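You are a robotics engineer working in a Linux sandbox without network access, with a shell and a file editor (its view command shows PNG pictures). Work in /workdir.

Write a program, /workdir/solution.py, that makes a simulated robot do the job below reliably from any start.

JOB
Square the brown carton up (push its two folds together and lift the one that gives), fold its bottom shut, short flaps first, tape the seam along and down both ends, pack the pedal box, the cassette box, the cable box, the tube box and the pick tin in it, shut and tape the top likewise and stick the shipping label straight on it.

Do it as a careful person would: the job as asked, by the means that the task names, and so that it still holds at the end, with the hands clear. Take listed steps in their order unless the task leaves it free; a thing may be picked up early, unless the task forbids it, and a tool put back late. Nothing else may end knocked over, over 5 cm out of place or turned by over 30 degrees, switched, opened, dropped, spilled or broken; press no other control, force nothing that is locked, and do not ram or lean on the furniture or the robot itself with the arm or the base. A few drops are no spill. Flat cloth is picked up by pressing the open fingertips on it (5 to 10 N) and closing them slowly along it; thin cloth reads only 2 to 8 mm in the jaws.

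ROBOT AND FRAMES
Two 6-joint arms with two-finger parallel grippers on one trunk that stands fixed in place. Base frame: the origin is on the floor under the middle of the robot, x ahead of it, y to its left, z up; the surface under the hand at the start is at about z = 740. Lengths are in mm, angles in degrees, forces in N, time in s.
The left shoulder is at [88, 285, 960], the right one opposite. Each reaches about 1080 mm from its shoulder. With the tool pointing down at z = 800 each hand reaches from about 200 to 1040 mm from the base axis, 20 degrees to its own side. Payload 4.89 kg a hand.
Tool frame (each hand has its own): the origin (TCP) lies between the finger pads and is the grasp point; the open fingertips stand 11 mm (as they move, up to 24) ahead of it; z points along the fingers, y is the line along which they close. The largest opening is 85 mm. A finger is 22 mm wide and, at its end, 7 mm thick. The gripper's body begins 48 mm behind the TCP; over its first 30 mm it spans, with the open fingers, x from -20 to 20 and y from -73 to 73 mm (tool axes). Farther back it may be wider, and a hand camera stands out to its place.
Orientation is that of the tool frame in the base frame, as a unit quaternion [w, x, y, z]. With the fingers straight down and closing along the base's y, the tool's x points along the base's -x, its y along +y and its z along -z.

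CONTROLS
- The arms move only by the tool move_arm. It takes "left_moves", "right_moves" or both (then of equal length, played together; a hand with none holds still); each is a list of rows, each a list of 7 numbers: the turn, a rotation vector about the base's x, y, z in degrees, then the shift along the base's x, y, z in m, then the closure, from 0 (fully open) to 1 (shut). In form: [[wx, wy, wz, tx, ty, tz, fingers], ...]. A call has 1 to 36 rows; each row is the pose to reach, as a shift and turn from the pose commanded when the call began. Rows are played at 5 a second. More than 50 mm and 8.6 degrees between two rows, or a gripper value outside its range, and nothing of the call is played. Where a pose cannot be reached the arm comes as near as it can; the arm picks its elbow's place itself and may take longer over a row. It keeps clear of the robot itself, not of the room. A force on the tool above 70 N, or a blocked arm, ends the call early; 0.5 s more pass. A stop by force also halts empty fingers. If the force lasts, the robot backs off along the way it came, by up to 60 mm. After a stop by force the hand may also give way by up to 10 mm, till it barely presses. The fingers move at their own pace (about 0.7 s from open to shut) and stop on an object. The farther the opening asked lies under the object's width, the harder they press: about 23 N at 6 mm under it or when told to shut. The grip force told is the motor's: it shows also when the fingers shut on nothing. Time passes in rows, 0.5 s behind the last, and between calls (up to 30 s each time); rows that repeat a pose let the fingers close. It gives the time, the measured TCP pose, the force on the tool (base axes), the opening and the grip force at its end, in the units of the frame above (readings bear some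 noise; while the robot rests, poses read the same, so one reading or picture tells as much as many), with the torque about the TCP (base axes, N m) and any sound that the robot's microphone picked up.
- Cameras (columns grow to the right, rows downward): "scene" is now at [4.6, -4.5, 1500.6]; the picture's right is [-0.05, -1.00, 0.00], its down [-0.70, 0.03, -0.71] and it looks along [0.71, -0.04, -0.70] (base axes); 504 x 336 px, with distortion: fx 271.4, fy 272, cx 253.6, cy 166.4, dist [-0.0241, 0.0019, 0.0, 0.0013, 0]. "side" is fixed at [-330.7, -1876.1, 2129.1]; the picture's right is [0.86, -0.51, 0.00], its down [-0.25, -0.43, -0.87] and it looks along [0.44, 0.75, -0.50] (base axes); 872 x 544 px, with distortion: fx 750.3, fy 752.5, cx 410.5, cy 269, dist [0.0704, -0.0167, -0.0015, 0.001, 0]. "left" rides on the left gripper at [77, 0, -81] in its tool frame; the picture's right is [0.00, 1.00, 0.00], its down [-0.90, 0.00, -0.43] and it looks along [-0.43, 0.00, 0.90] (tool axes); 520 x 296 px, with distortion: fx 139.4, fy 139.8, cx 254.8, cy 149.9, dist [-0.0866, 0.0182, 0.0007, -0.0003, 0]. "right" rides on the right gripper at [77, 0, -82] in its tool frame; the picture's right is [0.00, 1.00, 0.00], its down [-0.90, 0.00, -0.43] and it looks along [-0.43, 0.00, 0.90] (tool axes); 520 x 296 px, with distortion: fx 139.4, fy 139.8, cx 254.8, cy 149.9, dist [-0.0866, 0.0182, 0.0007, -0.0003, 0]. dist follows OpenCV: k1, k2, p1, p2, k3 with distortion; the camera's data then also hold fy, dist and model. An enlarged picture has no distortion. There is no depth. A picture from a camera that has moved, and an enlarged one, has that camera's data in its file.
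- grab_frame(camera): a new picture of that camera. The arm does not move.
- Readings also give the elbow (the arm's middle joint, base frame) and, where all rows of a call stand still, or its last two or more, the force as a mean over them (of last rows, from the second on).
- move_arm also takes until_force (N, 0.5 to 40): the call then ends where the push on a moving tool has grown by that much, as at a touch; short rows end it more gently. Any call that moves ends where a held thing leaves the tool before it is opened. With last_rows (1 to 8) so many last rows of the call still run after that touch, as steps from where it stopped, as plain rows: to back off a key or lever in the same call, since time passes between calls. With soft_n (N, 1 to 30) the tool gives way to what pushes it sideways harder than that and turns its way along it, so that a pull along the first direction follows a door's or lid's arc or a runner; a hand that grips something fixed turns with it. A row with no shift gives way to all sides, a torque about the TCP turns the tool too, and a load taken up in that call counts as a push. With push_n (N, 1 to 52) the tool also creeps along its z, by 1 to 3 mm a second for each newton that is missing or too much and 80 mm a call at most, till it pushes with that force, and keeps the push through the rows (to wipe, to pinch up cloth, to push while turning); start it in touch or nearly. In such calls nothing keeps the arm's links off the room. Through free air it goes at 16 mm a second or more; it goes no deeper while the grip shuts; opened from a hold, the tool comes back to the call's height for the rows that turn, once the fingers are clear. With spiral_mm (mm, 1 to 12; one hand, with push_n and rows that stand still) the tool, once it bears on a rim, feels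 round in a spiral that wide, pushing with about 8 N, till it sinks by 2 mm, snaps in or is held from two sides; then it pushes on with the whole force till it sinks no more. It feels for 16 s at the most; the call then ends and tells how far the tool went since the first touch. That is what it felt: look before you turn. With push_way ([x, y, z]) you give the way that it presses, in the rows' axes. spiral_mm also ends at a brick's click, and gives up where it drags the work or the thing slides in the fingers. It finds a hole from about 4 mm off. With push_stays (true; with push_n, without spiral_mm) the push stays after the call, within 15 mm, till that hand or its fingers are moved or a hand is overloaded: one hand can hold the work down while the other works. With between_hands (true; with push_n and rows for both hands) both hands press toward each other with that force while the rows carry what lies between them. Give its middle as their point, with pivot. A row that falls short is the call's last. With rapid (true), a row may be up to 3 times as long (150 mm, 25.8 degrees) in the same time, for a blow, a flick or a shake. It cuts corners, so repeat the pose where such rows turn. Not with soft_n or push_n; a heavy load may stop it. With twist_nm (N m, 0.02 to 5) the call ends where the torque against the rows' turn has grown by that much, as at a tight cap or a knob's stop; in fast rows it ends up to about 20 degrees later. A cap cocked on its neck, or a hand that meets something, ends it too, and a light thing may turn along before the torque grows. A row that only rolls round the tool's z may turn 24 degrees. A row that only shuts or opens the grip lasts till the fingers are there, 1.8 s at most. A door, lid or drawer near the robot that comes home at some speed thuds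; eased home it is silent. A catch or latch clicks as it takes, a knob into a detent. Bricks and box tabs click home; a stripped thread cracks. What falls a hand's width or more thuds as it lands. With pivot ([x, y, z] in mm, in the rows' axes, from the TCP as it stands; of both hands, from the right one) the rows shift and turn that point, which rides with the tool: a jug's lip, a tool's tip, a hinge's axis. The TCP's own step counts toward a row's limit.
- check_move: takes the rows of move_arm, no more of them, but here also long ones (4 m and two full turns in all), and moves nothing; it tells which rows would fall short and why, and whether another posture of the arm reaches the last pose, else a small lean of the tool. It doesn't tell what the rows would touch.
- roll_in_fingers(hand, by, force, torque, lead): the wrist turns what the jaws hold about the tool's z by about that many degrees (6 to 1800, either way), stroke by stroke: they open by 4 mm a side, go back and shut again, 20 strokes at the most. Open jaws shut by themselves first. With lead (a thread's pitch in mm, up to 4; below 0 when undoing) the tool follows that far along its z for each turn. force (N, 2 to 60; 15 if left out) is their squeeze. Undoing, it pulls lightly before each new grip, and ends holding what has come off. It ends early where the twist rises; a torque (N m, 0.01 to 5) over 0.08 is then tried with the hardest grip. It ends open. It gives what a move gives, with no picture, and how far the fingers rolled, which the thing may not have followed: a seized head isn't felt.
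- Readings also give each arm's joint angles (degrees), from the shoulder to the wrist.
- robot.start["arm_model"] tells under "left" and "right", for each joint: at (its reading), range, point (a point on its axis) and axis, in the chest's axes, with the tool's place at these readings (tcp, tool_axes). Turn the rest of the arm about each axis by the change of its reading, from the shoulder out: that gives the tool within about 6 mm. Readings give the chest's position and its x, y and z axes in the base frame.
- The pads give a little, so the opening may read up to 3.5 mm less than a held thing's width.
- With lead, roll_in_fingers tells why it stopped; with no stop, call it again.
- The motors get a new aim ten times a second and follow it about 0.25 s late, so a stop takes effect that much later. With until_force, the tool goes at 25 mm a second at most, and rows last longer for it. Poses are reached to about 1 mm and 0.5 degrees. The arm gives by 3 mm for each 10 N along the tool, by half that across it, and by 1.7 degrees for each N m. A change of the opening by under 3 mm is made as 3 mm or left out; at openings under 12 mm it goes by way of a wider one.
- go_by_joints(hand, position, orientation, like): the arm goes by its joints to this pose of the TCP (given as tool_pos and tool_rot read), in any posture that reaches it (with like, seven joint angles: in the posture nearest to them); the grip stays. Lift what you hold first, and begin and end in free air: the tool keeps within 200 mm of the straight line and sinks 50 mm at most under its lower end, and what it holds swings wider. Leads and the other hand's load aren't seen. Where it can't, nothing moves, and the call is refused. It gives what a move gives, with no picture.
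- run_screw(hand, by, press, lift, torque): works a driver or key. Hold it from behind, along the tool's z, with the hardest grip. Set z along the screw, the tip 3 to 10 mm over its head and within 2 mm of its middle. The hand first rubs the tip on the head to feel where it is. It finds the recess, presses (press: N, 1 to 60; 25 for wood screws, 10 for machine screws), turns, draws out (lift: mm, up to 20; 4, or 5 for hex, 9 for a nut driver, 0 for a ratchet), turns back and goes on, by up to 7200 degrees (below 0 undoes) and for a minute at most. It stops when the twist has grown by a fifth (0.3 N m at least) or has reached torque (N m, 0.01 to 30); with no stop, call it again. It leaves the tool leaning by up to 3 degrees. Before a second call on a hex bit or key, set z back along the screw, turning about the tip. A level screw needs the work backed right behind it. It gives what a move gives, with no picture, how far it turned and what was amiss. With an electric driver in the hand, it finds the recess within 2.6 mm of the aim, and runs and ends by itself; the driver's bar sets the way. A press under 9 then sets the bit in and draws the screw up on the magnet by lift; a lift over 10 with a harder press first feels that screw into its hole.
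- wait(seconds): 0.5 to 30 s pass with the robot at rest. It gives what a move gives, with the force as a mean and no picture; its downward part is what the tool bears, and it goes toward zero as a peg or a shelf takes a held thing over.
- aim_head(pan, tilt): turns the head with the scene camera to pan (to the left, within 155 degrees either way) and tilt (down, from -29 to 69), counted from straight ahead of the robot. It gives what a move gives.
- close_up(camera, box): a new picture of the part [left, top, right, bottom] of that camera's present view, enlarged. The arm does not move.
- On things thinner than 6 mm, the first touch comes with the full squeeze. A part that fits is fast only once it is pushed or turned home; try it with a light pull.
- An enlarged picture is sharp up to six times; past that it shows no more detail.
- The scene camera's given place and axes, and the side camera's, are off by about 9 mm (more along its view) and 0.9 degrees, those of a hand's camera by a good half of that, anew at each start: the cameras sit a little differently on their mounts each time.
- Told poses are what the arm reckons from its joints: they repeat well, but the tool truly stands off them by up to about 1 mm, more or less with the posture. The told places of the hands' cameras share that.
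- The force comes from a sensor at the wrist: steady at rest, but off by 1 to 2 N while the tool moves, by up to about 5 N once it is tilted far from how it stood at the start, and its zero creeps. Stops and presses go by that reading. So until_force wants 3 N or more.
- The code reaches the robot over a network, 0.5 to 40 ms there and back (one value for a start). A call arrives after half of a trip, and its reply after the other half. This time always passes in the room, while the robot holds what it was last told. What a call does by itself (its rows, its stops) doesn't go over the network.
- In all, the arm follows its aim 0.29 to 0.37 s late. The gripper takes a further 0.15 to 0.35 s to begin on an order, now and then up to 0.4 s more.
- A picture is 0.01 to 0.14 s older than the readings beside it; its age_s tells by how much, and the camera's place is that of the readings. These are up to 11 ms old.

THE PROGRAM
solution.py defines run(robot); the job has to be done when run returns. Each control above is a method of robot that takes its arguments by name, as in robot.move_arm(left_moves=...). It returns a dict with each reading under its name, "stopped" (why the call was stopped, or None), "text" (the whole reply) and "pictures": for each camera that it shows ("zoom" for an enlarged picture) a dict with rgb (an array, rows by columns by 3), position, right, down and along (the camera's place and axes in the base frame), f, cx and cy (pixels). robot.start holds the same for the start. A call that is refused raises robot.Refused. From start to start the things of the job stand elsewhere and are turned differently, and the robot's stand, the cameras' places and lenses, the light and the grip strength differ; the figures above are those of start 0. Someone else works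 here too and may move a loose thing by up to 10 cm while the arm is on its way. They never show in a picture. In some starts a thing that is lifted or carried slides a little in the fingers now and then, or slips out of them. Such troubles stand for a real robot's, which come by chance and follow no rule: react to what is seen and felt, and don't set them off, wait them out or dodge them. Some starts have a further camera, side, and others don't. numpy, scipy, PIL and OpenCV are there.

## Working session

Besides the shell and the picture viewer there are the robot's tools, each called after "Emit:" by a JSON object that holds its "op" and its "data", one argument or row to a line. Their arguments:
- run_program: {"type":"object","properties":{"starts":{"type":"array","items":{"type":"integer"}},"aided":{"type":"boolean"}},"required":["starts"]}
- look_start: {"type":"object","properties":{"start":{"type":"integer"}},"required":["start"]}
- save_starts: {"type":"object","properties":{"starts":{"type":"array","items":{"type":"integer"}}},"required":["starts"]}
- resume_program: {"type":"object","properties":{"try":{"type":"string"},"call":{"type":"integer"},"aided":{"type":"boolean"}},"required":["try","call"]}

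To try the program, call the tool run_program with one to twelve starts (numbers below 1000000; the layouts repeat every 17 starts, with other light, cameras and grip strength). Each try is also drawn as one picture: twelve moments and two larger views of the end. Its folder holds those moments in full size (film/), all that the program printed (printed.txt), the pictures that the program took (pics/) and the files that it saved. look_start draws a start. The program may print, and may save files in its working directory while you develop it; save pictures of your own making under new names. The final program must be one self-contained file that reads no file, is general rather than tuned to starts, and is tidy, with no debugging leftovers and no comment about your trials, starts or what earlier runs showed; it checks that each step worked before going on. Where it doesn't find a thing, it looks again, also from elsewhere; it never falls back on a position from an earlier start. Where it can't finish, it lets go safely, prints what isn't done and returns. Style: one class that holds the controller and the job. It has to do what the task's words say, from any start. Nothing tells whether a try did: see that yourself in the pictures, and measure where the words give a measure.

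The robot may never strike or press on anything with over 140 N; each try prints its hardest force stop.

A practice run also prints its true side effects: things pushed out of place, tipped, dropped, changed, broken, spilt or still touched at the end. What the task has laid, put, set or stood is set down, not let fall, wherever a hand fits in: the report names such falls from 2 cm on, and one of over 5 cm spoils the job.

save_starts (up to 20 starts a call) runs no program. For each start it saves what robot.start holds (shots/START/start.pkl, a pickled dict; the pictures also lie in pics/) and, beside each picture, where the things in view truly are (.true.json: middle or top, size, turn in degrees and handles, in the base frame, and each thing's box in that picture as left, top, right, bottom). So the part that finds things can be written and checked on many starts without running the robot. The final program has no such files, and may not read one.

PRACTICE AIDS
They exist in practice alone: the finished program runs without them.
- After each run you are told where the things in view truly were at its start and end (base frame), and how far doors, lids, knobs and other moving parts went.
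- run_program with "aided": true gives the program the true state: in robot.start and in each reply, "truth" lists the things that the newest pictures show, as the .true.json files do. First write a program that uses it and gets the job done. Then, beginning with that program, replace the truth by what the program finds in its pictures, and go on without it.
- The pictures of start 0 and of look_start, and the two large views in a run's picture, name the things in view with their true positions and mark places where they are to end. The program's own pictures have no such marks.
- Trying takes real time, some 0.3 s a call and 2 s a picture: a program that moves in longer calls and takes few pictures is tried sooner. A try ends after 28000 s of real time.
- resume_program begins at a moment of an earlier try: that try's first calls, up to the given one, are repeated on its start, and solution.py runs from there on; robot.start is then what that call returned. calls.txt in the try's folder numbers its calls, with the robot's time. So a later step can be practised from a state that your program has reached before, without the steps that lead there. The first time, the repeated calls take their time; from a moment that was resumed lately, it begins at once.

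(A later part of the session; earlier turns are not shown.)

View /workdir/tmp/m.png

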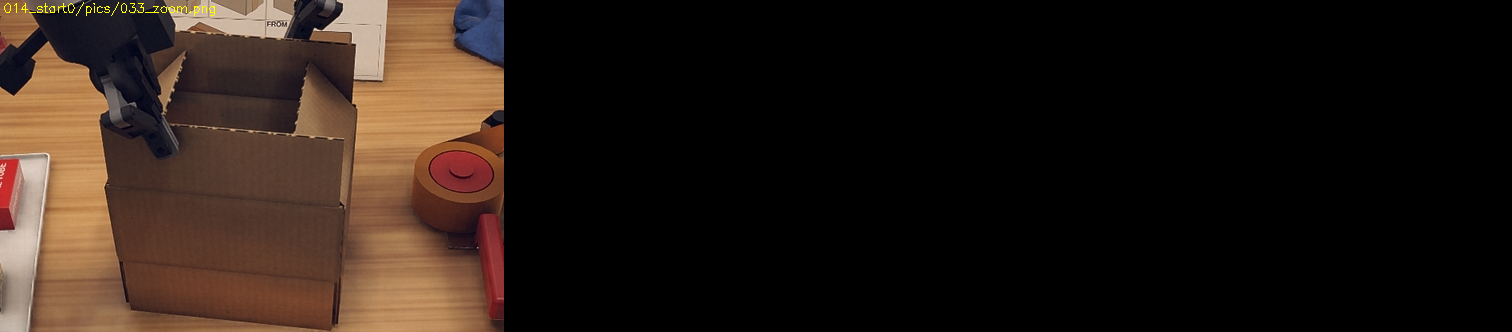

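```bash
cd /workdir; ls; ls runs | tail -20
```

```text
__pycache__
lib.py
pics
runs
shots
solution.py
stages.py
start0
tmp
tools
002_start0
003_start0
004_start0
005_start0
006_start0
007_start0
008_start0
009_start0
010_start0
011_start0
012_start0
013_start0
014_start0
```

```bash
cd /workdir; cat lib.py; cat stages.py; cat solution.py
```

```text
import numpy as np, cv2, os, json, pickle, time
T0=time.time()
from scipy.spatial.transform import Rotation as Rot
np.set_printoptions(precision=1, suppress=True, linewidth=200)
def V(*a): return np.array(a,float)
def unit(v): v=np.asarray(v,float); return v/np.linalg.norm(v)
def rot(axis,deg): return Rot.from_rotvec(unit(axis)*np.radians(deg)).as_matrix()
X,Y,Z=np.eye(3)
def frame(z,y=None,x=None):
    z=unit(z)
    if y is not None:
        y=unit(np.asarray(y,float)-z*np.dot(y,z)); x=np.cross(y,z)
    else:
        x=unit(np.asarray(x,float)-z*np.dot(x,z)); y=np.cross(z,x)
    return np.column_stack([x,y,z])
DOWN=frame(-Z,Y)
def down(yaw=0): return rot(Z,yaw)@DOWN
def q2R(q): return Rot.from_quat([q[1],q[2],q[3],q[0]]).as_matrix()
def R2q(R): q=Rot.from_matrix(R).as_quat(); return [float(q[3]),float(q[0]),float(q[1]),float(q[2])]
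def rv(R): return np.degrees(Rot.from_matrix(R).as_rotvec())
L,Rr='left','right'
class B:
    def __init__(s,robot,state=None):
        s.robot=robot; s.r=robot.start; s.T={}; s.n=0
        s.note(robot.start)
        if 'left_tool_pos' not in s.r: s.note(robot.wait(seconds=0.5))
        s.p={h:V(*s.r[h+'_tool_pos']) for h in (L,Rr)}
        s.R={h:q2R(s.r[h+'_tool_rot']) for h in (L,Rr)}
        s.g={h:(1.0 if s.r[h+'_grip_force']>5 else float(np.clip(1-s.r[h+'_grip_width']/85,0,1))) for h in (L,Rr)}
    def note(s,r):
        for t in r.get('truth',[]) or []: s.T[t['name'].replace('brown carton ','')]=dict(t,stamp=s.n)
        if 'left_tool_pos' in r: s.r=r
        s.n+=1
        return r
    def pos(s,h): return V(*s.r[h+'_tool_pos'])
    def ori(s,h): return q2R(s.r[h+'_tool_rot'])
    def F(s,h): return V(*s.r[h+'_wrist_force'])
    def M(s,h): return V(*s.r[h+'_wrist_torque'])
    def W(s,h): return s.r[h+'_grip_width']
    def sync(s,h): s.p[h]=s.pos(h); s.R[h]=s.ori(h)
    def st(s,tag='',hands=(L,Rr)):
        o=f"[{s.n-1}] t={s.r['t']}/{time.time()-T0:.0f} {tag}"
        for h in hands: o+=f" | {h[0]} p{s.pos(h)} F{s.F(h)} w{s.W(h)}"
        if s.r.get('stopped'): o+=' STOP'
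        for k in s.r:
            if 'sound' in k or 'heard' in k or 'micro' in k: o+=f' {k}:{s.r[k]}'
        print(o)
    def play(s,paths,**kw):
        """paths: hand -> list of (p,R,g) absolute poses, one per row"""
        n=max(len(v) for v in paths.values())
        paths={h:list(v)+[v[-1]]*(n-len(v)) for h,v in paths.items()}
        for i in range(0,n,36):
            a={}
            for h,v in paths.items():
                a[h+'_moves']=[[*map(float,rv(R@s.R[h].T)),*map(float,(p-s.p[h])/1000),float(g)] for p,R,g in v[i:i+36]]
            r=s.note(s.robot.move_arm(**a,**kw))
            for h,v in paths.items(): s.p[h],s.R[h],s.g[h]=v[i:i+36][-1]
            if r.get('stopped') or 'short' in r['text']:
                if 'by as much as was asked' not in str(r.get('stopped')): print('  !!',r.get('stopped'),[l for l in r['text'].split('\n') if 'short' in l])
                for h in paths: s.sync(h)
                break
            if 'push_n' in kw or 'soft_n' in kw:
                for h in paths: s.sync(h)
        return r
    def legs(s,h,way,v=40,w=8):
        p,R,g=s.p[h],s.R[h],s.g[h]; out=[]
        for q in way:
            q=tuple(q)+(None,)*3
            p1=p if q[0] is None else V(*q[0]); R1=R if q[1] is None else q[1]; g1=g if q[2] is None else q[2]
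            d=Rot.from_matrix(R1@R.T).as_rotvec()
            n=int(max(1,np.ceil(np.linalg.norm(p1-p)/v-1e-6),np.ceil(np.degrees(np.linalg.norm(d))/w-1e-6)))
            for k in range(1,n+1): out.append((p+(p1-p)*k/n,Rot.from_rotvec(d*k/n).as_matrix()@R,g1))
            p,R,g=p1,R1,g1
        return out
    def go(s,h,*way,v=40,w=8,**kw): return s.play({h:s.legs(h,way,v,w)},**kw)
    def go2(s,lw,rw,v=40,w=8,**kw): return s.play({L:s.legs(L,lw,v,w),Rr:s.legs(Rr,rw,v,w)},**kw)
    def grip(s,h,g,n=2): return s.play({h:[(s.p[h],s.R[h],g)]*n})
    def pic(s,cam): return s.note(s.robot.grab_frame(camera=cam))['pictures'][cam]
    def zoom(s,cam,box): return s.note(s.robot.close_up(camera=cam,box=[int(round(b)) for b in box]))['pictures']['zoom']
    def campose(s,h,eye,at,up):
        """tool pose that puts the hand camera at eye looking at 'at' (up = picture's up)"""
        al=unit(V(*at)-V(*eye)); dn=-unit(V(*up)-al*np.dot(up,al)); rt=np.cross(dn,al)
        C=np.column_stack([[0,1,0],unit([-0.903,0,-0.43]),unit([-0.43,0,0.903])])
        R=np.column_stack([rt,dn,al])@C.T
        return V(*eye)-R@V(77,0,-81),R
    def zoom_at(s,cam,pt,size,c=None):
        if c is None:
            if cam in (L,Rr):
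                R=s.ori(cam); c=dict(s.cam0[cam]) if hasattr(s,'cam0') else dict(f=139.4,cx=254.8,cy=149.9,dist=[-0.0866,0.0182,0,0,0])
                c.update(position=s.pos(cam)+R@V(77,0,-81),right=R@Y,down=R@unit([-0.903,0,-0.43]),along=R@unit([-0.43,0,0.903]))
            else: c=s.cams[cam]
        u,v=project(c,V(*pt)); d=np.dot(V(*pt)-c['position'],c['along']); w=size/d*c['f']/2
        H,Wd={'scene':(336,504),'side':(544,872)}.get(cam,(296,520))
        hh=w*H/Wd
        return s.zoom(cam,[max(0,u-w),max(0,v-hh),min(Wd,u+w),min(H,v+hh)])
    def carton(s,fresh=6):
        print('   ',{k.replace(' flap','').replace('bottom','B').replace('top','T'):round(t['now']) for k,t in s.T.items() if 'now' in t and s.n-t['stamp']<=fresh},{k:(t.get('top',t.get('centre')),t.get('yaw'),t.get('tilt')) for k,t in s.T.items() if k in('inside','brown carton') and s.n-t['stamp']<=fresh})
def project(c,P):
    d=np.asarray(P,float)-np.asarray(c['position']); z=d@np.asarray(c['along']); x=d@np.asarray(c['right'])/z; y=d@np.asarray(c['down'])/z
    if c.get('dist') is not None:
        k1,k2,p1,p2,k3=c['dist']; r2=x*x+y*y; k=1+k1*r2+k2*r2*r2+k3*r2**3
        x,y=x*k+2*p1*x*y+p2*(r2+2*x*x),y*k+p1*(r2+2*y*y)+2*p2*x*y
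    return np.stack([c['cx']+c['f']*x,c['cy']+c.get('fy',c['f'])*y],-1)
def ray(c,uv):
    uv=np.asarray(uv,float).reshape(-1,2)
    x=(uv[:,0]-c['cx'])/c['f']; y=(uv[:,1]-c['cy'])/c.get('fy',c['f'])
    if c.get('dist') is not None:
        q=cv2.undistortPointsIter(np.stack([x,y],-1)[:,None],np.eye(3),np.asarray(c['dist'],float),None,None,(3,40,1e-8))[:,0]; x,y=q[:,0],q[:,1]
    return x[:,None]*np.asarray(c['right'])+y[:,None]*np.asarray(c['down'])+np.asarray(c['along'])
def hit(c,uv,z):
    d=ray(c,uv); return np.asarray(c['position'])+d*((z-c['position'][2])/d[:,2])[:,None]
def load(path):
    c=json.load(open(path.replace('.png','.json'))); c={k:(np.array(v) if isinstance(v,list) else v) for k,v in c.items()}
    c['rgb']=cv2.imread(path)[:,:,::-1].copy(); return c
def tri(obs):
    A=np.zeros((3,3)); b=np.zeros(3); ds=[]
    for c,uv in obs:
        d=unit(ray(c,uv)[0]); P=np.eye(3)-np.outer(d,d); A+=P; b+=P@np.asarray(c['position']); ds.append((P,np.asarray(c['position'])))
    p=np.linalg.solve(A,b); return p,[round(float(np.linalg.norm(P@(p-o))),1) for P,o in ds]
def ortho(c,o,u,v,w,h,res=1.0):
    """resample picture on the plane o + a*u + b*v, a in +-w/2 (right), b in +-h/2 (down)"""
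    a,b=np.meshgrid((np.arange(int(w/res))+.5)*res-w/2,(np.arange(int(h/res))+.5)*res-h/2)
    P=V(*o)+a[...,None]*V(*u)+b[...,None]*V(*v); q=project(c,P).astype(np.float32)
    return cv2.remap(c['rgb'],q[...,0],q[...,1],cv2.INTER_CUBIC)
from lib import *
TZ=740.
def tip(w): y=37-(85.4-w)/2; return 11+np.sqrt(57.5**2-y*y)-44
def G(w): return 1-w/85
def sind(a): return np.sin(np.radians(a))
def cosd(a): return np.cos(np.radians(a))
def flat_pose(b):
    t=b.T['inside']; R=rot(Z,t['yaw']+90); return V(*t['top'][:2],0)+R@V(45,-75,0),t['yaw']+90
def wall(b):
    for k in sorted(('left wall','right wall','back wall'),key=lambda k:-b.T.get(k,{'stamp':-1})['stamp']):
        return b.T[k]['now'] if k!='back wall' else 180-b.T[k]['now']
def drag(b,c2,yaw2):
    c,yaw=flat_pose(b); e=rot(Z,yaw)@Y; e2=rot(Z,yaw2)@Y
    b.go2([(c+e*110+Z*800,down(0),1)],[(c-e*110+Z*800,down(0),1)])
    b.go2([(c+e*110+Z*772.5,)],[(c-e*110+Z*774,)],v=10); b.st('press')
    b.go2([(c2+e2*110+Z*772.5,down(yaw2-yaw))],[(c2-e2*110+Z*774,down(yaw2-yaw))],v=15); b.st('dragged')
    b.go2([(b.p[L]+Z*60,)],[(b.p[Rr]+Z*60,)]); print(flat_pose(b))
def poke(h,yaw,edge,t):
    """pose that puts the inner corner of the shut fingertips at edge"""
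    s=1 if h==L else -1; R=rot(Z,yaw)@rot(X,-s*t)@DOWN
    return edge-R@V(0,-7*s,24),R,1
def square(b,end=90):
    c,yaw=flat_pose(b); e=rot(Z,yaw)@Y
    def both(A,C,tl=15,tr=15): return [poke(L,yaw,A,tl)],[poke(Rr,yaw,C,tr)]
    l,r=both(c+e*194+Z*800,c-e*194+Z*800); l2,r2=both(c+e*194+Z*748,c-e*194+Z*748)
    b.go2(l+l2,r+r2)
    A=c+e*184+Z*(TZ+4); C=c-e*184+Z*(TZ+7.5)
    b.go2(*both(A+e*10,C-e*10)); b.go2(*both(A-e*2,C+e*2),v=4); b.st('sq')
    def at(a,d):
        shift=-e*74*(1-cosd(a)); tl=15+25*np.clip((a-45)/40,0,1)
        return both(A+shift-e*d+Z*(14*(sind(tl)-sind(15))),C+shift+e*(148*(1-cosd(a))+d)+Z*(148*(sind(a)-sind(2))),tl)
    for seq in [[(8,4),(16,8),(26,4)],[(35,2),(45,1.5),(55,1),(65,0),(75,0),(end,0)]]:
        l,r=[],[]
        for a,d in seq: x=at(a,d); l+=x[0]; r+=x[1]
        sync2(b,l,r,v=10); print(f'a{a} d{d} wall {wall(b)} dist {np.linalg.norm(b.pos(L)-b.pos(Rr)):.1f}',b.F(L),b.F(Rr))
    return c+Z*(TZ+78),yaw
def sync2(b,l,r,v=40,w=8,**kw):
    """way points of both hands, reached together"""
    out={L:[],Rr:[]}; cur={h:(b.p[h],b.R[h],b.g[h]) for h in out}
    for wl,wr in zip(l,r):
        nx={}
        for h,q in ((L,wl),(Rr,wr)):
            q=tuple(q)+(None,)*3; nx[h]=tuple(c if a is None else a for a,c in zip(q,cur[h]))
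        d={h:Rot.from_matrix(nx[h][1]@cur[h][1].T).as_rotvec() for h in out}
        n=int(max(1,*[np.ceil(np.linalg.norm(nx[h][0]-cur[h][0])/v-1e-6) for h in out],*[np.ceil(np.degrees(np.linalg.norm(d[h]))/w-1e-6) for h in out]))
        for h in out:
            for k in range(1,n+1): out[h].append((cur[h][0]+(nx[h][0]-cur[h][0])*k/n,Rot.from_rotvec(d[h]*k/n).as_matrix()@cur[h][1],cur[h][2]+(nx[h][2]-cur[h][2])*k/n))
        cur=nx
    return b.play(out,**kw)
def on_plane(mid,n,R,w):
    """pose with the middle of the fingertips over mid and their foremost corner on the plane through mid (n points into the plane)"""
    reach=max(np.dot(n,R@V(a,c,0)) for a in (-11,11) for c in (-w/2-7,w/2+7))
    return mid-n*reach-R@V(0,0,tip(w)),R,G(w)
def handover(b,c,yaw,p0=-60):
    Rz=rot(Z,yaw); e=Rz@Y
    hp=hold_pose(L,c,yaw,p0,114+12)
    b.go(L,(b.p[L]+e*15+Z*40,),(hp[0]+e*10+Z*10,hp[1]),hold_pose(L,c,yaw,p0,114+10),hold_pose(L,c,yaw,p0,115),v=20); b.st(f'left holds {wall(b)}')
    R0=b.R[Rr]; R1=hold_pose(Rr,c,yaw,0,0)[1]; d=Rot.from_matrix(R1@R0.T).as_rotvec()
    w=c-e*116; way=[on_plane(w+Z*73,e,R0,0),on_plane(w+Z*60,e,R0,0)]
    way+=[on_plane(w+Z*60,e,Rot.from_rotvec(d*k/12).as_matrix()@R0,0) for k in range(1,13)]
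    up=Rz@rot(Y,p0)@X*np.sign(-p0)
    for k in range(1,9): way.append(on_plane(w+Z*60+(up*42-Z*60)*k/8,e,hold_pose(Rr,c,yaw,p0*k/8,0)[1],0))
    for k in range(1,7): way.append(on_plane(w+up*42*(1-k/6),e,hold_pose(Rr,c,yaw,p0,0)[1],85*k/6))
    b.go(Rr,*way,v=8,w=8.5); b.st(f'right holds {wall(b)}')
def hold_pose(h,c,yaw,pitch,gap,tilt=30,w=85):
    """pitch: 0 = fingers down, -90 = fingers forward; gap = distance of the fingertip edges from the middle"""
    s=1 if h==L else -1
    Rw=rot(Z,yaw)@rot(Y,pitch); R=Rw@rot(X,-s*tilt)@down(-90*s)
    return c+Rw@Y*s*gap+R@V(11,0,-tip(w)),R,G(w)
def holds(c,yaw,pitch,gap,shear=0):
    Rw=rot(Z,yaw)@rot(Y,pitch); out=[]
    for h,sg in ((L,1),(Rr,-1)):
        p,R,g=hold_pose(h,c,yaw,pitch,gap); out.append((p,R,g))
    return out
def turn(b,c,yaw,c2,yaw2,p0=-60,p1=30,lift=75,pre=25,squeeze=4,overfold=0):
    def both(*a): return [hold_pose(L,*a)],[hold_pose(Rr,*a)]
    if pre:
        l,r=both(c,yaw,p0,114+pre)
        b.go2([(l[0][0]+Z*110,l[0][1],0)]+l,[(r[0][0]+Z*110,r[0][1],0)]+r); b.st('pre')
    b.go2(*both(c,yaw,p0,114-squeeze),v=6); b.st(f'held wall {wall(b)}')
    l,r=both(c+Z*lift,yaw,p0,114-squeeze)
    for k in range(1,13):
        f=k/12; cc=c+(c2-c)*f; cc[2]=c[2]+lift+(c2[2]+20-c[2]-lift)*f
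        a=both(cc,yaw+(yaw2-yaw)*f,p0+(p1-p0)*f,114-squeeze); l+=a[0]; r+=a[1]
    sync2(b,l,r,v=25); b.st('turned'); b.carton()
    if overfold:
        l,r=[],[]; Rz=rot(Z,yaw2)
        for a in list(np.linspace(0,overfold,6)[1:])+list(np.linspace(overfold,0,6)[1:]):
            d=Rz@V(110*sind(a),-110*(1-cosd(a)),0)
            l.append(hold_pose(L,cc+d,yaw2,p1,114-squeeze)); r.append(hold_pose(Rr,cc-d,yaw2,p1,114-squeeze))
        sync2(b,l[:5],r[:5],v=10); b.st(f'over {wall(b)}'); sync2(b,l[5:],r[5:],v=10); b.st(f'back {wall(b)}')
    b.go2(*both(c2-Z*10,yaw2,p1,114-squeeze),v=5,until_force=3); b.st('down')
    cc=c2+Z*(b.pos(L)[2]-hold_pose(L,c2,yaw2,p1,114)[0][2]); print('set at',cc)
    b.go2(*both(cc,yaw2,p1,114+30),v=8); b.st('rel'); b.carton()
def edge_pose(edge,n,R,w=0):
    """pose whose fingertip corner foremost along n lies at the height and depth of edge (middle of the tips in the third direction)"""
    cs=[R@V(a,c,0) for a in (-11,11) for c in (-w/2-7,w/2+7)]
    return edge-n*max(np.dot(n,q) for q in cs)-R@V(0,0,tip(w)),R,G(w)
def flap_pose(hinge,inw,a,r,R,w=0,off=4):
    """fingertips on the outer face of a flap turned a degrees inward, r from its hinge"""
    along=inw*sind(a)+Z*cosd(a); n=inw*cosd(a)-Z*sind(a)
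    return edge_pose(hinge+along*r-n*off,n,R,w)
import sys; sys.path.insert(0,'/workdir')
from stages import *
def run(robot):
    b=B(robot); b.cams=pickle.load(open('/workdir/shots/0/start.pkl','rb'))['pictures']
    b.g={L:1,Rr:1}
    c=V(699,-1,917)
    RL=rot(X,-20)@down(-90); RR=rot(X,20)@down(90)
    def l(a,off=4): return flap_pose(c-X*74+Y*50,X,a,55,RL,0,off)
    def r(a,off=4): return flap_pose(c+X*74-Y*50,-X,a,55,RR,0,off)
    sync2(b,[(l(0,20)[0]+Z*50,RL),l(0,20)],[(r(0,20)[0]+Z*50,RR),r(0,20)])
    for a0 in (0,15,30,45,60,75):
        sync2(b,[l(a) for a in (a0+5,a0+10,a0+15)],[r(a) for a in (a0+5,a0+10,a0+15)],v=10); b.st(f'{a0+15}'); b.carton(1)
        if max(abs(b.F(L)[0]),abs(b.F(Rr)[0]))>15: break
    b.zoom_at('scene',V(700,0,900),500)
```

View /workdir/start0/pics/000_scene.png

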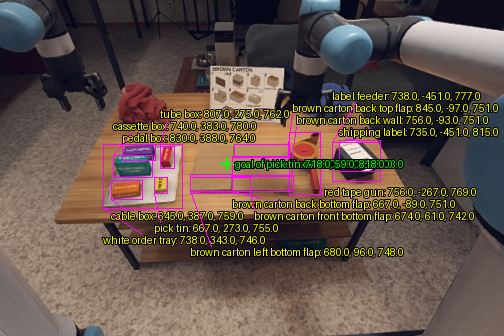

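```bash
cd /workdir; cat shots/0/pics/*scene*.true.json | head -150; ls shots/0 shots/0/pics; ls runs/014_start0 runs/014_start0/pics; ls pics | head -50; ls tmp
```

```text
{"time_s": 0.0, "things": [{"name": "pedal box", "centre": [830.0, 388.0, 764.0], "size": [110.0, 55.0, 40.0], "yaw": -84.0, "tilt": 0, "foot_top_z": [744.0, 784.0], "box": [122, 144, 155, 160]}, {"name": "brown carton inside", "top": [718.0, 59.0, 818.0], "size": [208.0, 138.0], "yaw": -93.0}, {"name": "cassette box", "centre": [740.0, 383.0, 780.0], "size": [112.0, 36.0, 72.0], "yaw": -89.0, "tilt": 0, "foot_top_z": [744.0, 816.0], "box": [113, 155, 152, 177]}, {"name": "cable box", "centre": [645.0, 387.0, 759.0], "size": [90.0, 50.0, 30.0], "yaw": -83.0, "tilt": 0, "foot_top_z": [744.0, 774.0], "box": [111, 180, 142, 199]}, {"name": "tube box", "centre": [807.0, 275.0, 762.0], "size": [85.0, 36.0, 36.0], "yaw": 1.0, "tilt": 0, "foot_top_z": [744.0, 780.0], "box": [160, 146, 174, 168]}, {"name": "pick tin", "centre": [667.0, 273.0, 755.0], "size": [60.0, 42.0, 22.0], "yaw": 7.0, "tilt": 0, "foot_top_z": [744.0, 766.0], "box": [154, 177, 167, 193]}, {"name": "shipping label", "centre": [735.0, -451.0, 815.0], "size": [70.0, 160.0, 0.0], "yaw": -74.0, "tilt": 0, "foot_top_z": [814.0, 816.0], "box": [339, 140, 380, 171]}, {"name": "brown carton right bottom flap", "centre": [670.0, -124.0, 744.0], "handles": [[641.0, -99.0, 744.0]], "moves": "turns", "axis": [0.05, 1.0, -0.03], "pivot": [708.0, -126.0, 744.0], "now": -0.0, "shut_open": [90.0, 0.0]}, {"name": "brown carton back bottom flap", "centre": [667.0, -89.0, 751.0], "handles": [[636.0, -123.0, 751.0]], "moves": "turns", "axis": [-0.05, -1.0, 0.0], "pivot": [705.0, -90.0, 751.0], "now": 0.0, "shut_open": [90.0, 0.0], "box": [232, 175, 293, 191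]}, {"name": "red tape gun", "centre": [756.0, -267.0, 769.0], "size": [307.0, 125.0, 58.0], "yaw": -5.0, "tilt": 0, "foot_top_z": [740.0, 798.0], "handles": [[661.0, -276.0, 769.0]], "box": [289, 132, 320, 194]}, {"name": "brown carton back wall", "centre": [756.0, -93.0, 751.0], "moves": "turns", "axis": [-1.0, 0.05, 0.0], "pivot": [751.0, -203.0, 749.0], "now": 178.0, "shut_open": [90.0, 0.0], "box": [232, 156, 292, 176]}, {"name": "white order tray", "centre": [738.0, 343.0, 746.0], "size": [240.0, 300.0, 12.0], "yaw": -87.0, "tilt": 0, "foot_top_z": [740.0, 752.0], "box": [103, 144, 182, 208]}, {"name": "brown carton back top flap", "centre": [845.0, -97.0, 751.0], "handles": [[875.0, -98.0, 751.0]], "moves": "turns", "axis": [0.05, 1.0, 0.0], "pivot": [807.0, -95.0, 751.0], "now": 0.0, "shut_open": [90.0, 0.0], "box": [234, 144, 288, 157]}, {"name": "brown carton front bottom flap", "centre": [674.0, 61.0, 742.0], "handles": [[646.0, 98.0, 742.0]], "moves": "turns", "axis": [0.05, 1.0, 0.0], "pivot": [712.0, 59.0, 742.0], "now": 0.0, "shut_open": [90.0, 0.0], "box": [190, 177, 250, 193]}, {"name": "label feeder", "centre": [738.0, -451.0, 777.0], "size": [120.0, 118.0, 75.0], "yaw": -74.0, "tilt": 0, "foot_top_z": [740.0, 815.0], "box": [332, 142, 380, 181]}, {"name": "brown carton left bottom flap", "centre": [680.0, 96.0, 748.0], "handles": [[649.0, 73.0, 749.0]], "moves": "turns", "axis": [-0.05, -1.0, 0.03], "pivot": [718.0, 94.0, 748.0], "now": 0.0, "shut_open": [90.0, 0.0], "box": [190, 174, 232, 191]}]}shots/0:
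pics
start.pkl

shots/0/pics:
000_left.json
000_left.png
000_left.true.json
000_right.json
000_right.png
000_right.true.json
000_scene.json
000_scene.png
000_scene.true.json
000_side.json
000_side.png
000_side.true.json
runs/014_start0:
calls.txt
film
film.png
pics
printed.txt
solution.py

runs/014_start0/pics:
033_zoom.json
033_zoom.png
m.png
m2.png
```

```bash
cd /workdir; for r in runs/*; do echo $r $(ls $r/pics | grep png | tr '\n' ' '); done; cat tools/mont.py tools/last.sh
```

```text
runs/002_start0 000_left.png 000_right.png 000_scene.png 000_side.png 001_zoom.png 002_zoom.png 003_zoom.png 004_zoom.png 005_zoom.png 007_right.png 008_zoom.png
runs/003_start0 000_left.png 000_right.png 000_scene.png 000_side.png 001_zoom.png 002_zoom.png 004_zoom.png 008_zoom.png 010_zoom.png 013_zoom.png 015_zoom.png
runs/004_start0 000_left.png 000_right.png 000_scene.png 000_side.png 014_zoom.png 015_zoom.png
runs/005_start0 022_zoom.png 028_zoom.png
runs/006_start0
runs/007_start0 043_zoom.png
runs/008_start0 043_zoom.png
runs/009_start0 000_left.png 000_right.png 000_scene.png 000_side.png 017_zoom.png 025_zoom.png 026_zoom.png
runs/010_start0
runs/011_start0 023_zoom.png
runs/012_start0 016_zoom.png 024_zoom.png
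runs/013_start0 028_zoom.png
runs/014_start0 033_zoom.png
import sys, cv2, numpy as np
def mont(paths,out,cols=2,scale=1.0,labels=True):
    ims=[]
    for p in paths:
        im=cv2.imread(p) if isinstance(p,str) else p
        if scale!=1: im=cv2.resize(im,None,fx=scale,fy=scale,interpolation=cv2.INTER_CUBIC if scale>1 else cv2.INTER_AREA)
        im=im.copy()
        if labels and isinstance(p,str): cv2.putText(im,'/'.join(p.split('/')[-3:])[-34:],(3,12),0,0.42,(0,255,255),1)
        ims.append(im)
    h=max(i.shape[0] for i in ims); w=max(i.shape[1] for i in ims)
    rows=(len(ims)+cols-1)//cols
    M=np.zeros((rows*h,cols*w,3),np.uint8)
    for k,i in enumerate(ims):
        M[k//cols*h:k//cols*h+i.shape[0],k%cols*w:k%cols*w+i.shape[1]]=i
    cv2.imwrite(out,M)
if __name__=='__main__':
    mont(sys.argv[4:],sys.argv[1],int(sys.argv[2]),float(sys.argv[3]))
#!/bin/bash
# usage: last.sh cols scale [glob]
R=$(ls -d /workdir/runs/* | sort -V | tail -1); cd /workdir
python3 tools/mont.py tmp/m.png ${1:-3} ${2:-1} $(ls $R/pics/${3:-*zoom}.png | sort -V); echo $R; tail -1 $R/calls.txt; date +%Tls: cannot access 'runs/006_start0/pics': No such file or directory
ls: cannot access 'runs/010_start0/pics': No such file or directory
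```

```bash
cd /workdir; python3 tools/mont.py tmp/m.png 3 1 runs/002_start0/pics/00[1-8]_*.png runs/003_start0/pics/00[1248]_zoom.png
```

```text
(no output)
```

View /workdir/tmp/m.png

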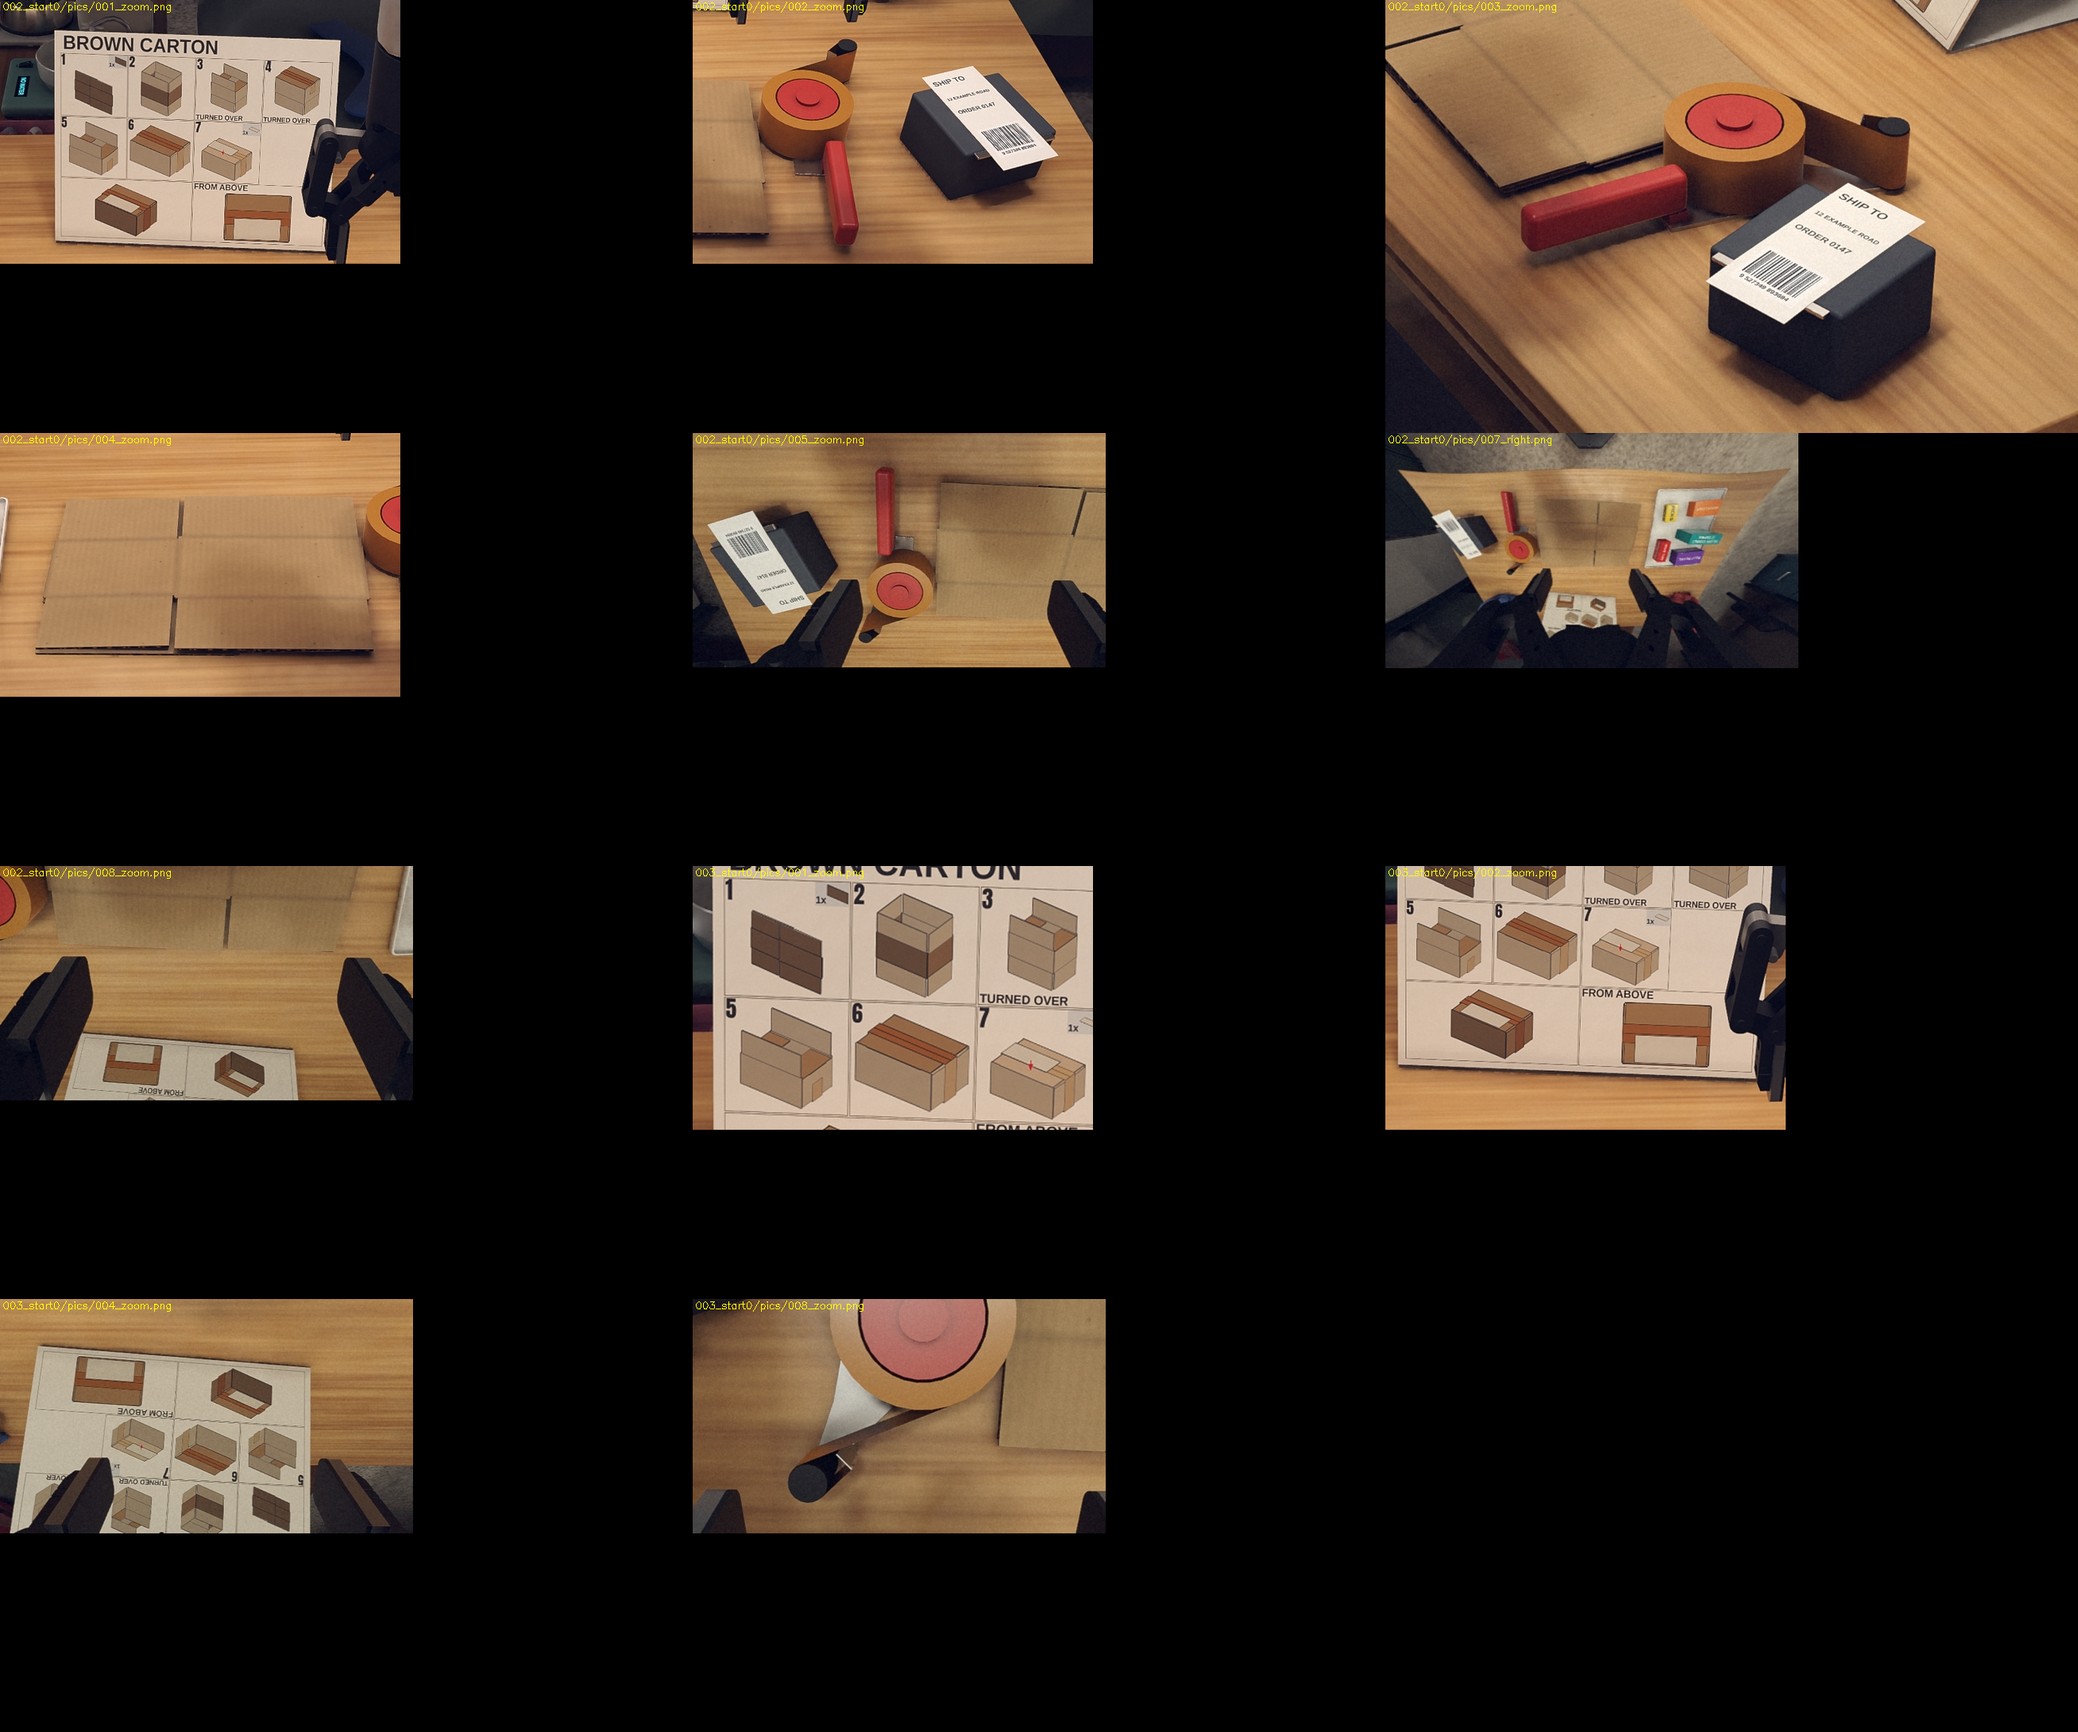

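```bash
cd /workdir; tail -30 runs/013_start0/printed.txt | cut -c1-260; cat runs/013_start0/solution.py; tail -12 runs/013_start0/calls.txt | cut -c1-150
```

```text
[1] t=35.7/53 over 135.0 | l p[784.4  90.3 891. ] F[2.9 1.8 1.4] w86.4 | r p[620.1 -89.4 889.2] F[ 0.1 -4.5  0.1] w84.8
[2] t=38.0/56 back 90.2 | l p[702.4 128.3 889.7] F[1.8 9.  0.2] w85.1 | r p[ 702.8 -128.6  890.4] F[  0.7 -11.3   1.2] w85.6
    {'left wall': 90, 'right B': 0, 'left B': 0, 'left T': 0, 'back wall': 90, 'back B': 0, 'front B': 0, 'back T': 0} {'inside': ([698.0, -3.0, 922.0], -93.0, None)}
[3] t=40.5/58 rel 90.2 | l p[702.3 159.2 873.1] F[ 1.2 -0.8  0.9] w85.1 | r p[ 702.5 -159.2  873.3] F[ 1.5 -1.3  1.3] w84.8
    {'left wall': 90, 'right B': 0, 'left B': 0, 'left T': 0, 'back wall': 90, 'back B': 0, 'front B': 0, 'back T': 0} {'inside': ([699.0, -1.0, 911.0], -91.0, None)}
[5] t=45.8/64 90 | l p[699.1  65.1 942.6] F[0.  1.4 3.6] w0.0 | r p[699.8 -67.2 942.4] F[ 0.  -1.5  3.3] w0.0
    {'left wall': 90, 'right B': 86, 'left B': 86, 'left T': 0, 'back wall': 90, 'back B': 0, 'front B': 0, 'back T': 0} {'inside': ([699.0, -2.0, 911.0], -92.0, None)}
    {'left wall': 90, 'right B': 42, 'left B': 42, 'left T': 0, 'back wall': 90, 'back B': 0, 'front B': 0, 'back T': 0} {'inside': ([699.0, -1.0, 911.0], -91.0, None)}
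import sys; sys.path.insert(0,'/workdir')
from stages import *
def run(robot):
    b=B(robot); b.cams=pickle.load(open('/workdir/shots/0/start.pkl','rb'))['pictures']
    b.g={L:0,Rr:0}
    cc=V(700,0,887); p1=30
    b.p[L]=hold_pose(L,cc,0,30,110)[0]; b.p[Rr]=hold_pose(Rr,cc,0,30,110)[0]
    l,r=[],[]
    for a in list(np.linspace(0,48,9)[1:])+list(np.linspace(48,0,9)[1:]):
        d=V(110*sind(a),-110*(1-cosd(a)),0)
        l.append(hold_pose(L,cc+d,0,p1,110)); r.append(hold_pose(Rr,cc-d,0,p1,110))
    sync2(b,l[:8],r[:8],v=12); b.st(f'over {wall(b)}'); sync2(b,l[8:],r[8:],v=12); b.st(f'back {wall(b)}'); b.carton()
    cc=V(700,0,870)
    sync2(b,[hold_pose(L,cc,0,30,110),hold_pose(L,cc,0,30,144)],[hold_pose(Rr,cc,0,30,110),hold_pose(Rr,cc,0,30,144)],v=6); b.st(f'rel {wall(b)}'); b.carton()
    t=b.T['inside']; c=V(*t['top'][:2],0); zh=913
    # short flaps
    def P(h,y,z):
        s=1 if h==L else -1; R=down(-90*s); return c+V(0,s*y,z)-R@V(-11,0,24),R,1
    b.go2([(b.p[L]+Y*20+Z*100,),P(L,135,1000),P(L,125,968)],[(b.p[Rr]-Y*20+Z*100,),P(Rr,135,1000),P(Rr,125,968)])
    def arc(a,r=55): return 110-r*sind(a)+4*cosd(a),zh+r*cosd(a)+4*sind(a)
    b.go2([P(L,*arc(a)) for a in range(0,91,10)],[P(Rr,*arc(a)) for a in range(0,91,10)],v=12); b.st('90'); b.carton(1)
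    b.go2([(b.p[L]+Z*80,)],[(b.p[Rr]+Z*80,)]); b.carton(1)
    b.zoom_at('scene',V(700,0,900),600)
10 22.0 s move_arm
11 28.7 s move_arm
12 28.7 s close_up
13 29.8 s move_arm
14 33.5 s move_arm
15 35.7 s move_arm
16 38.0 s move_arm
17 40.5 s move_arm
18 43.1 s move_arm
19 45.8 s move_arm
20 46.9 s move_arm
21 46.9 s close_up
```

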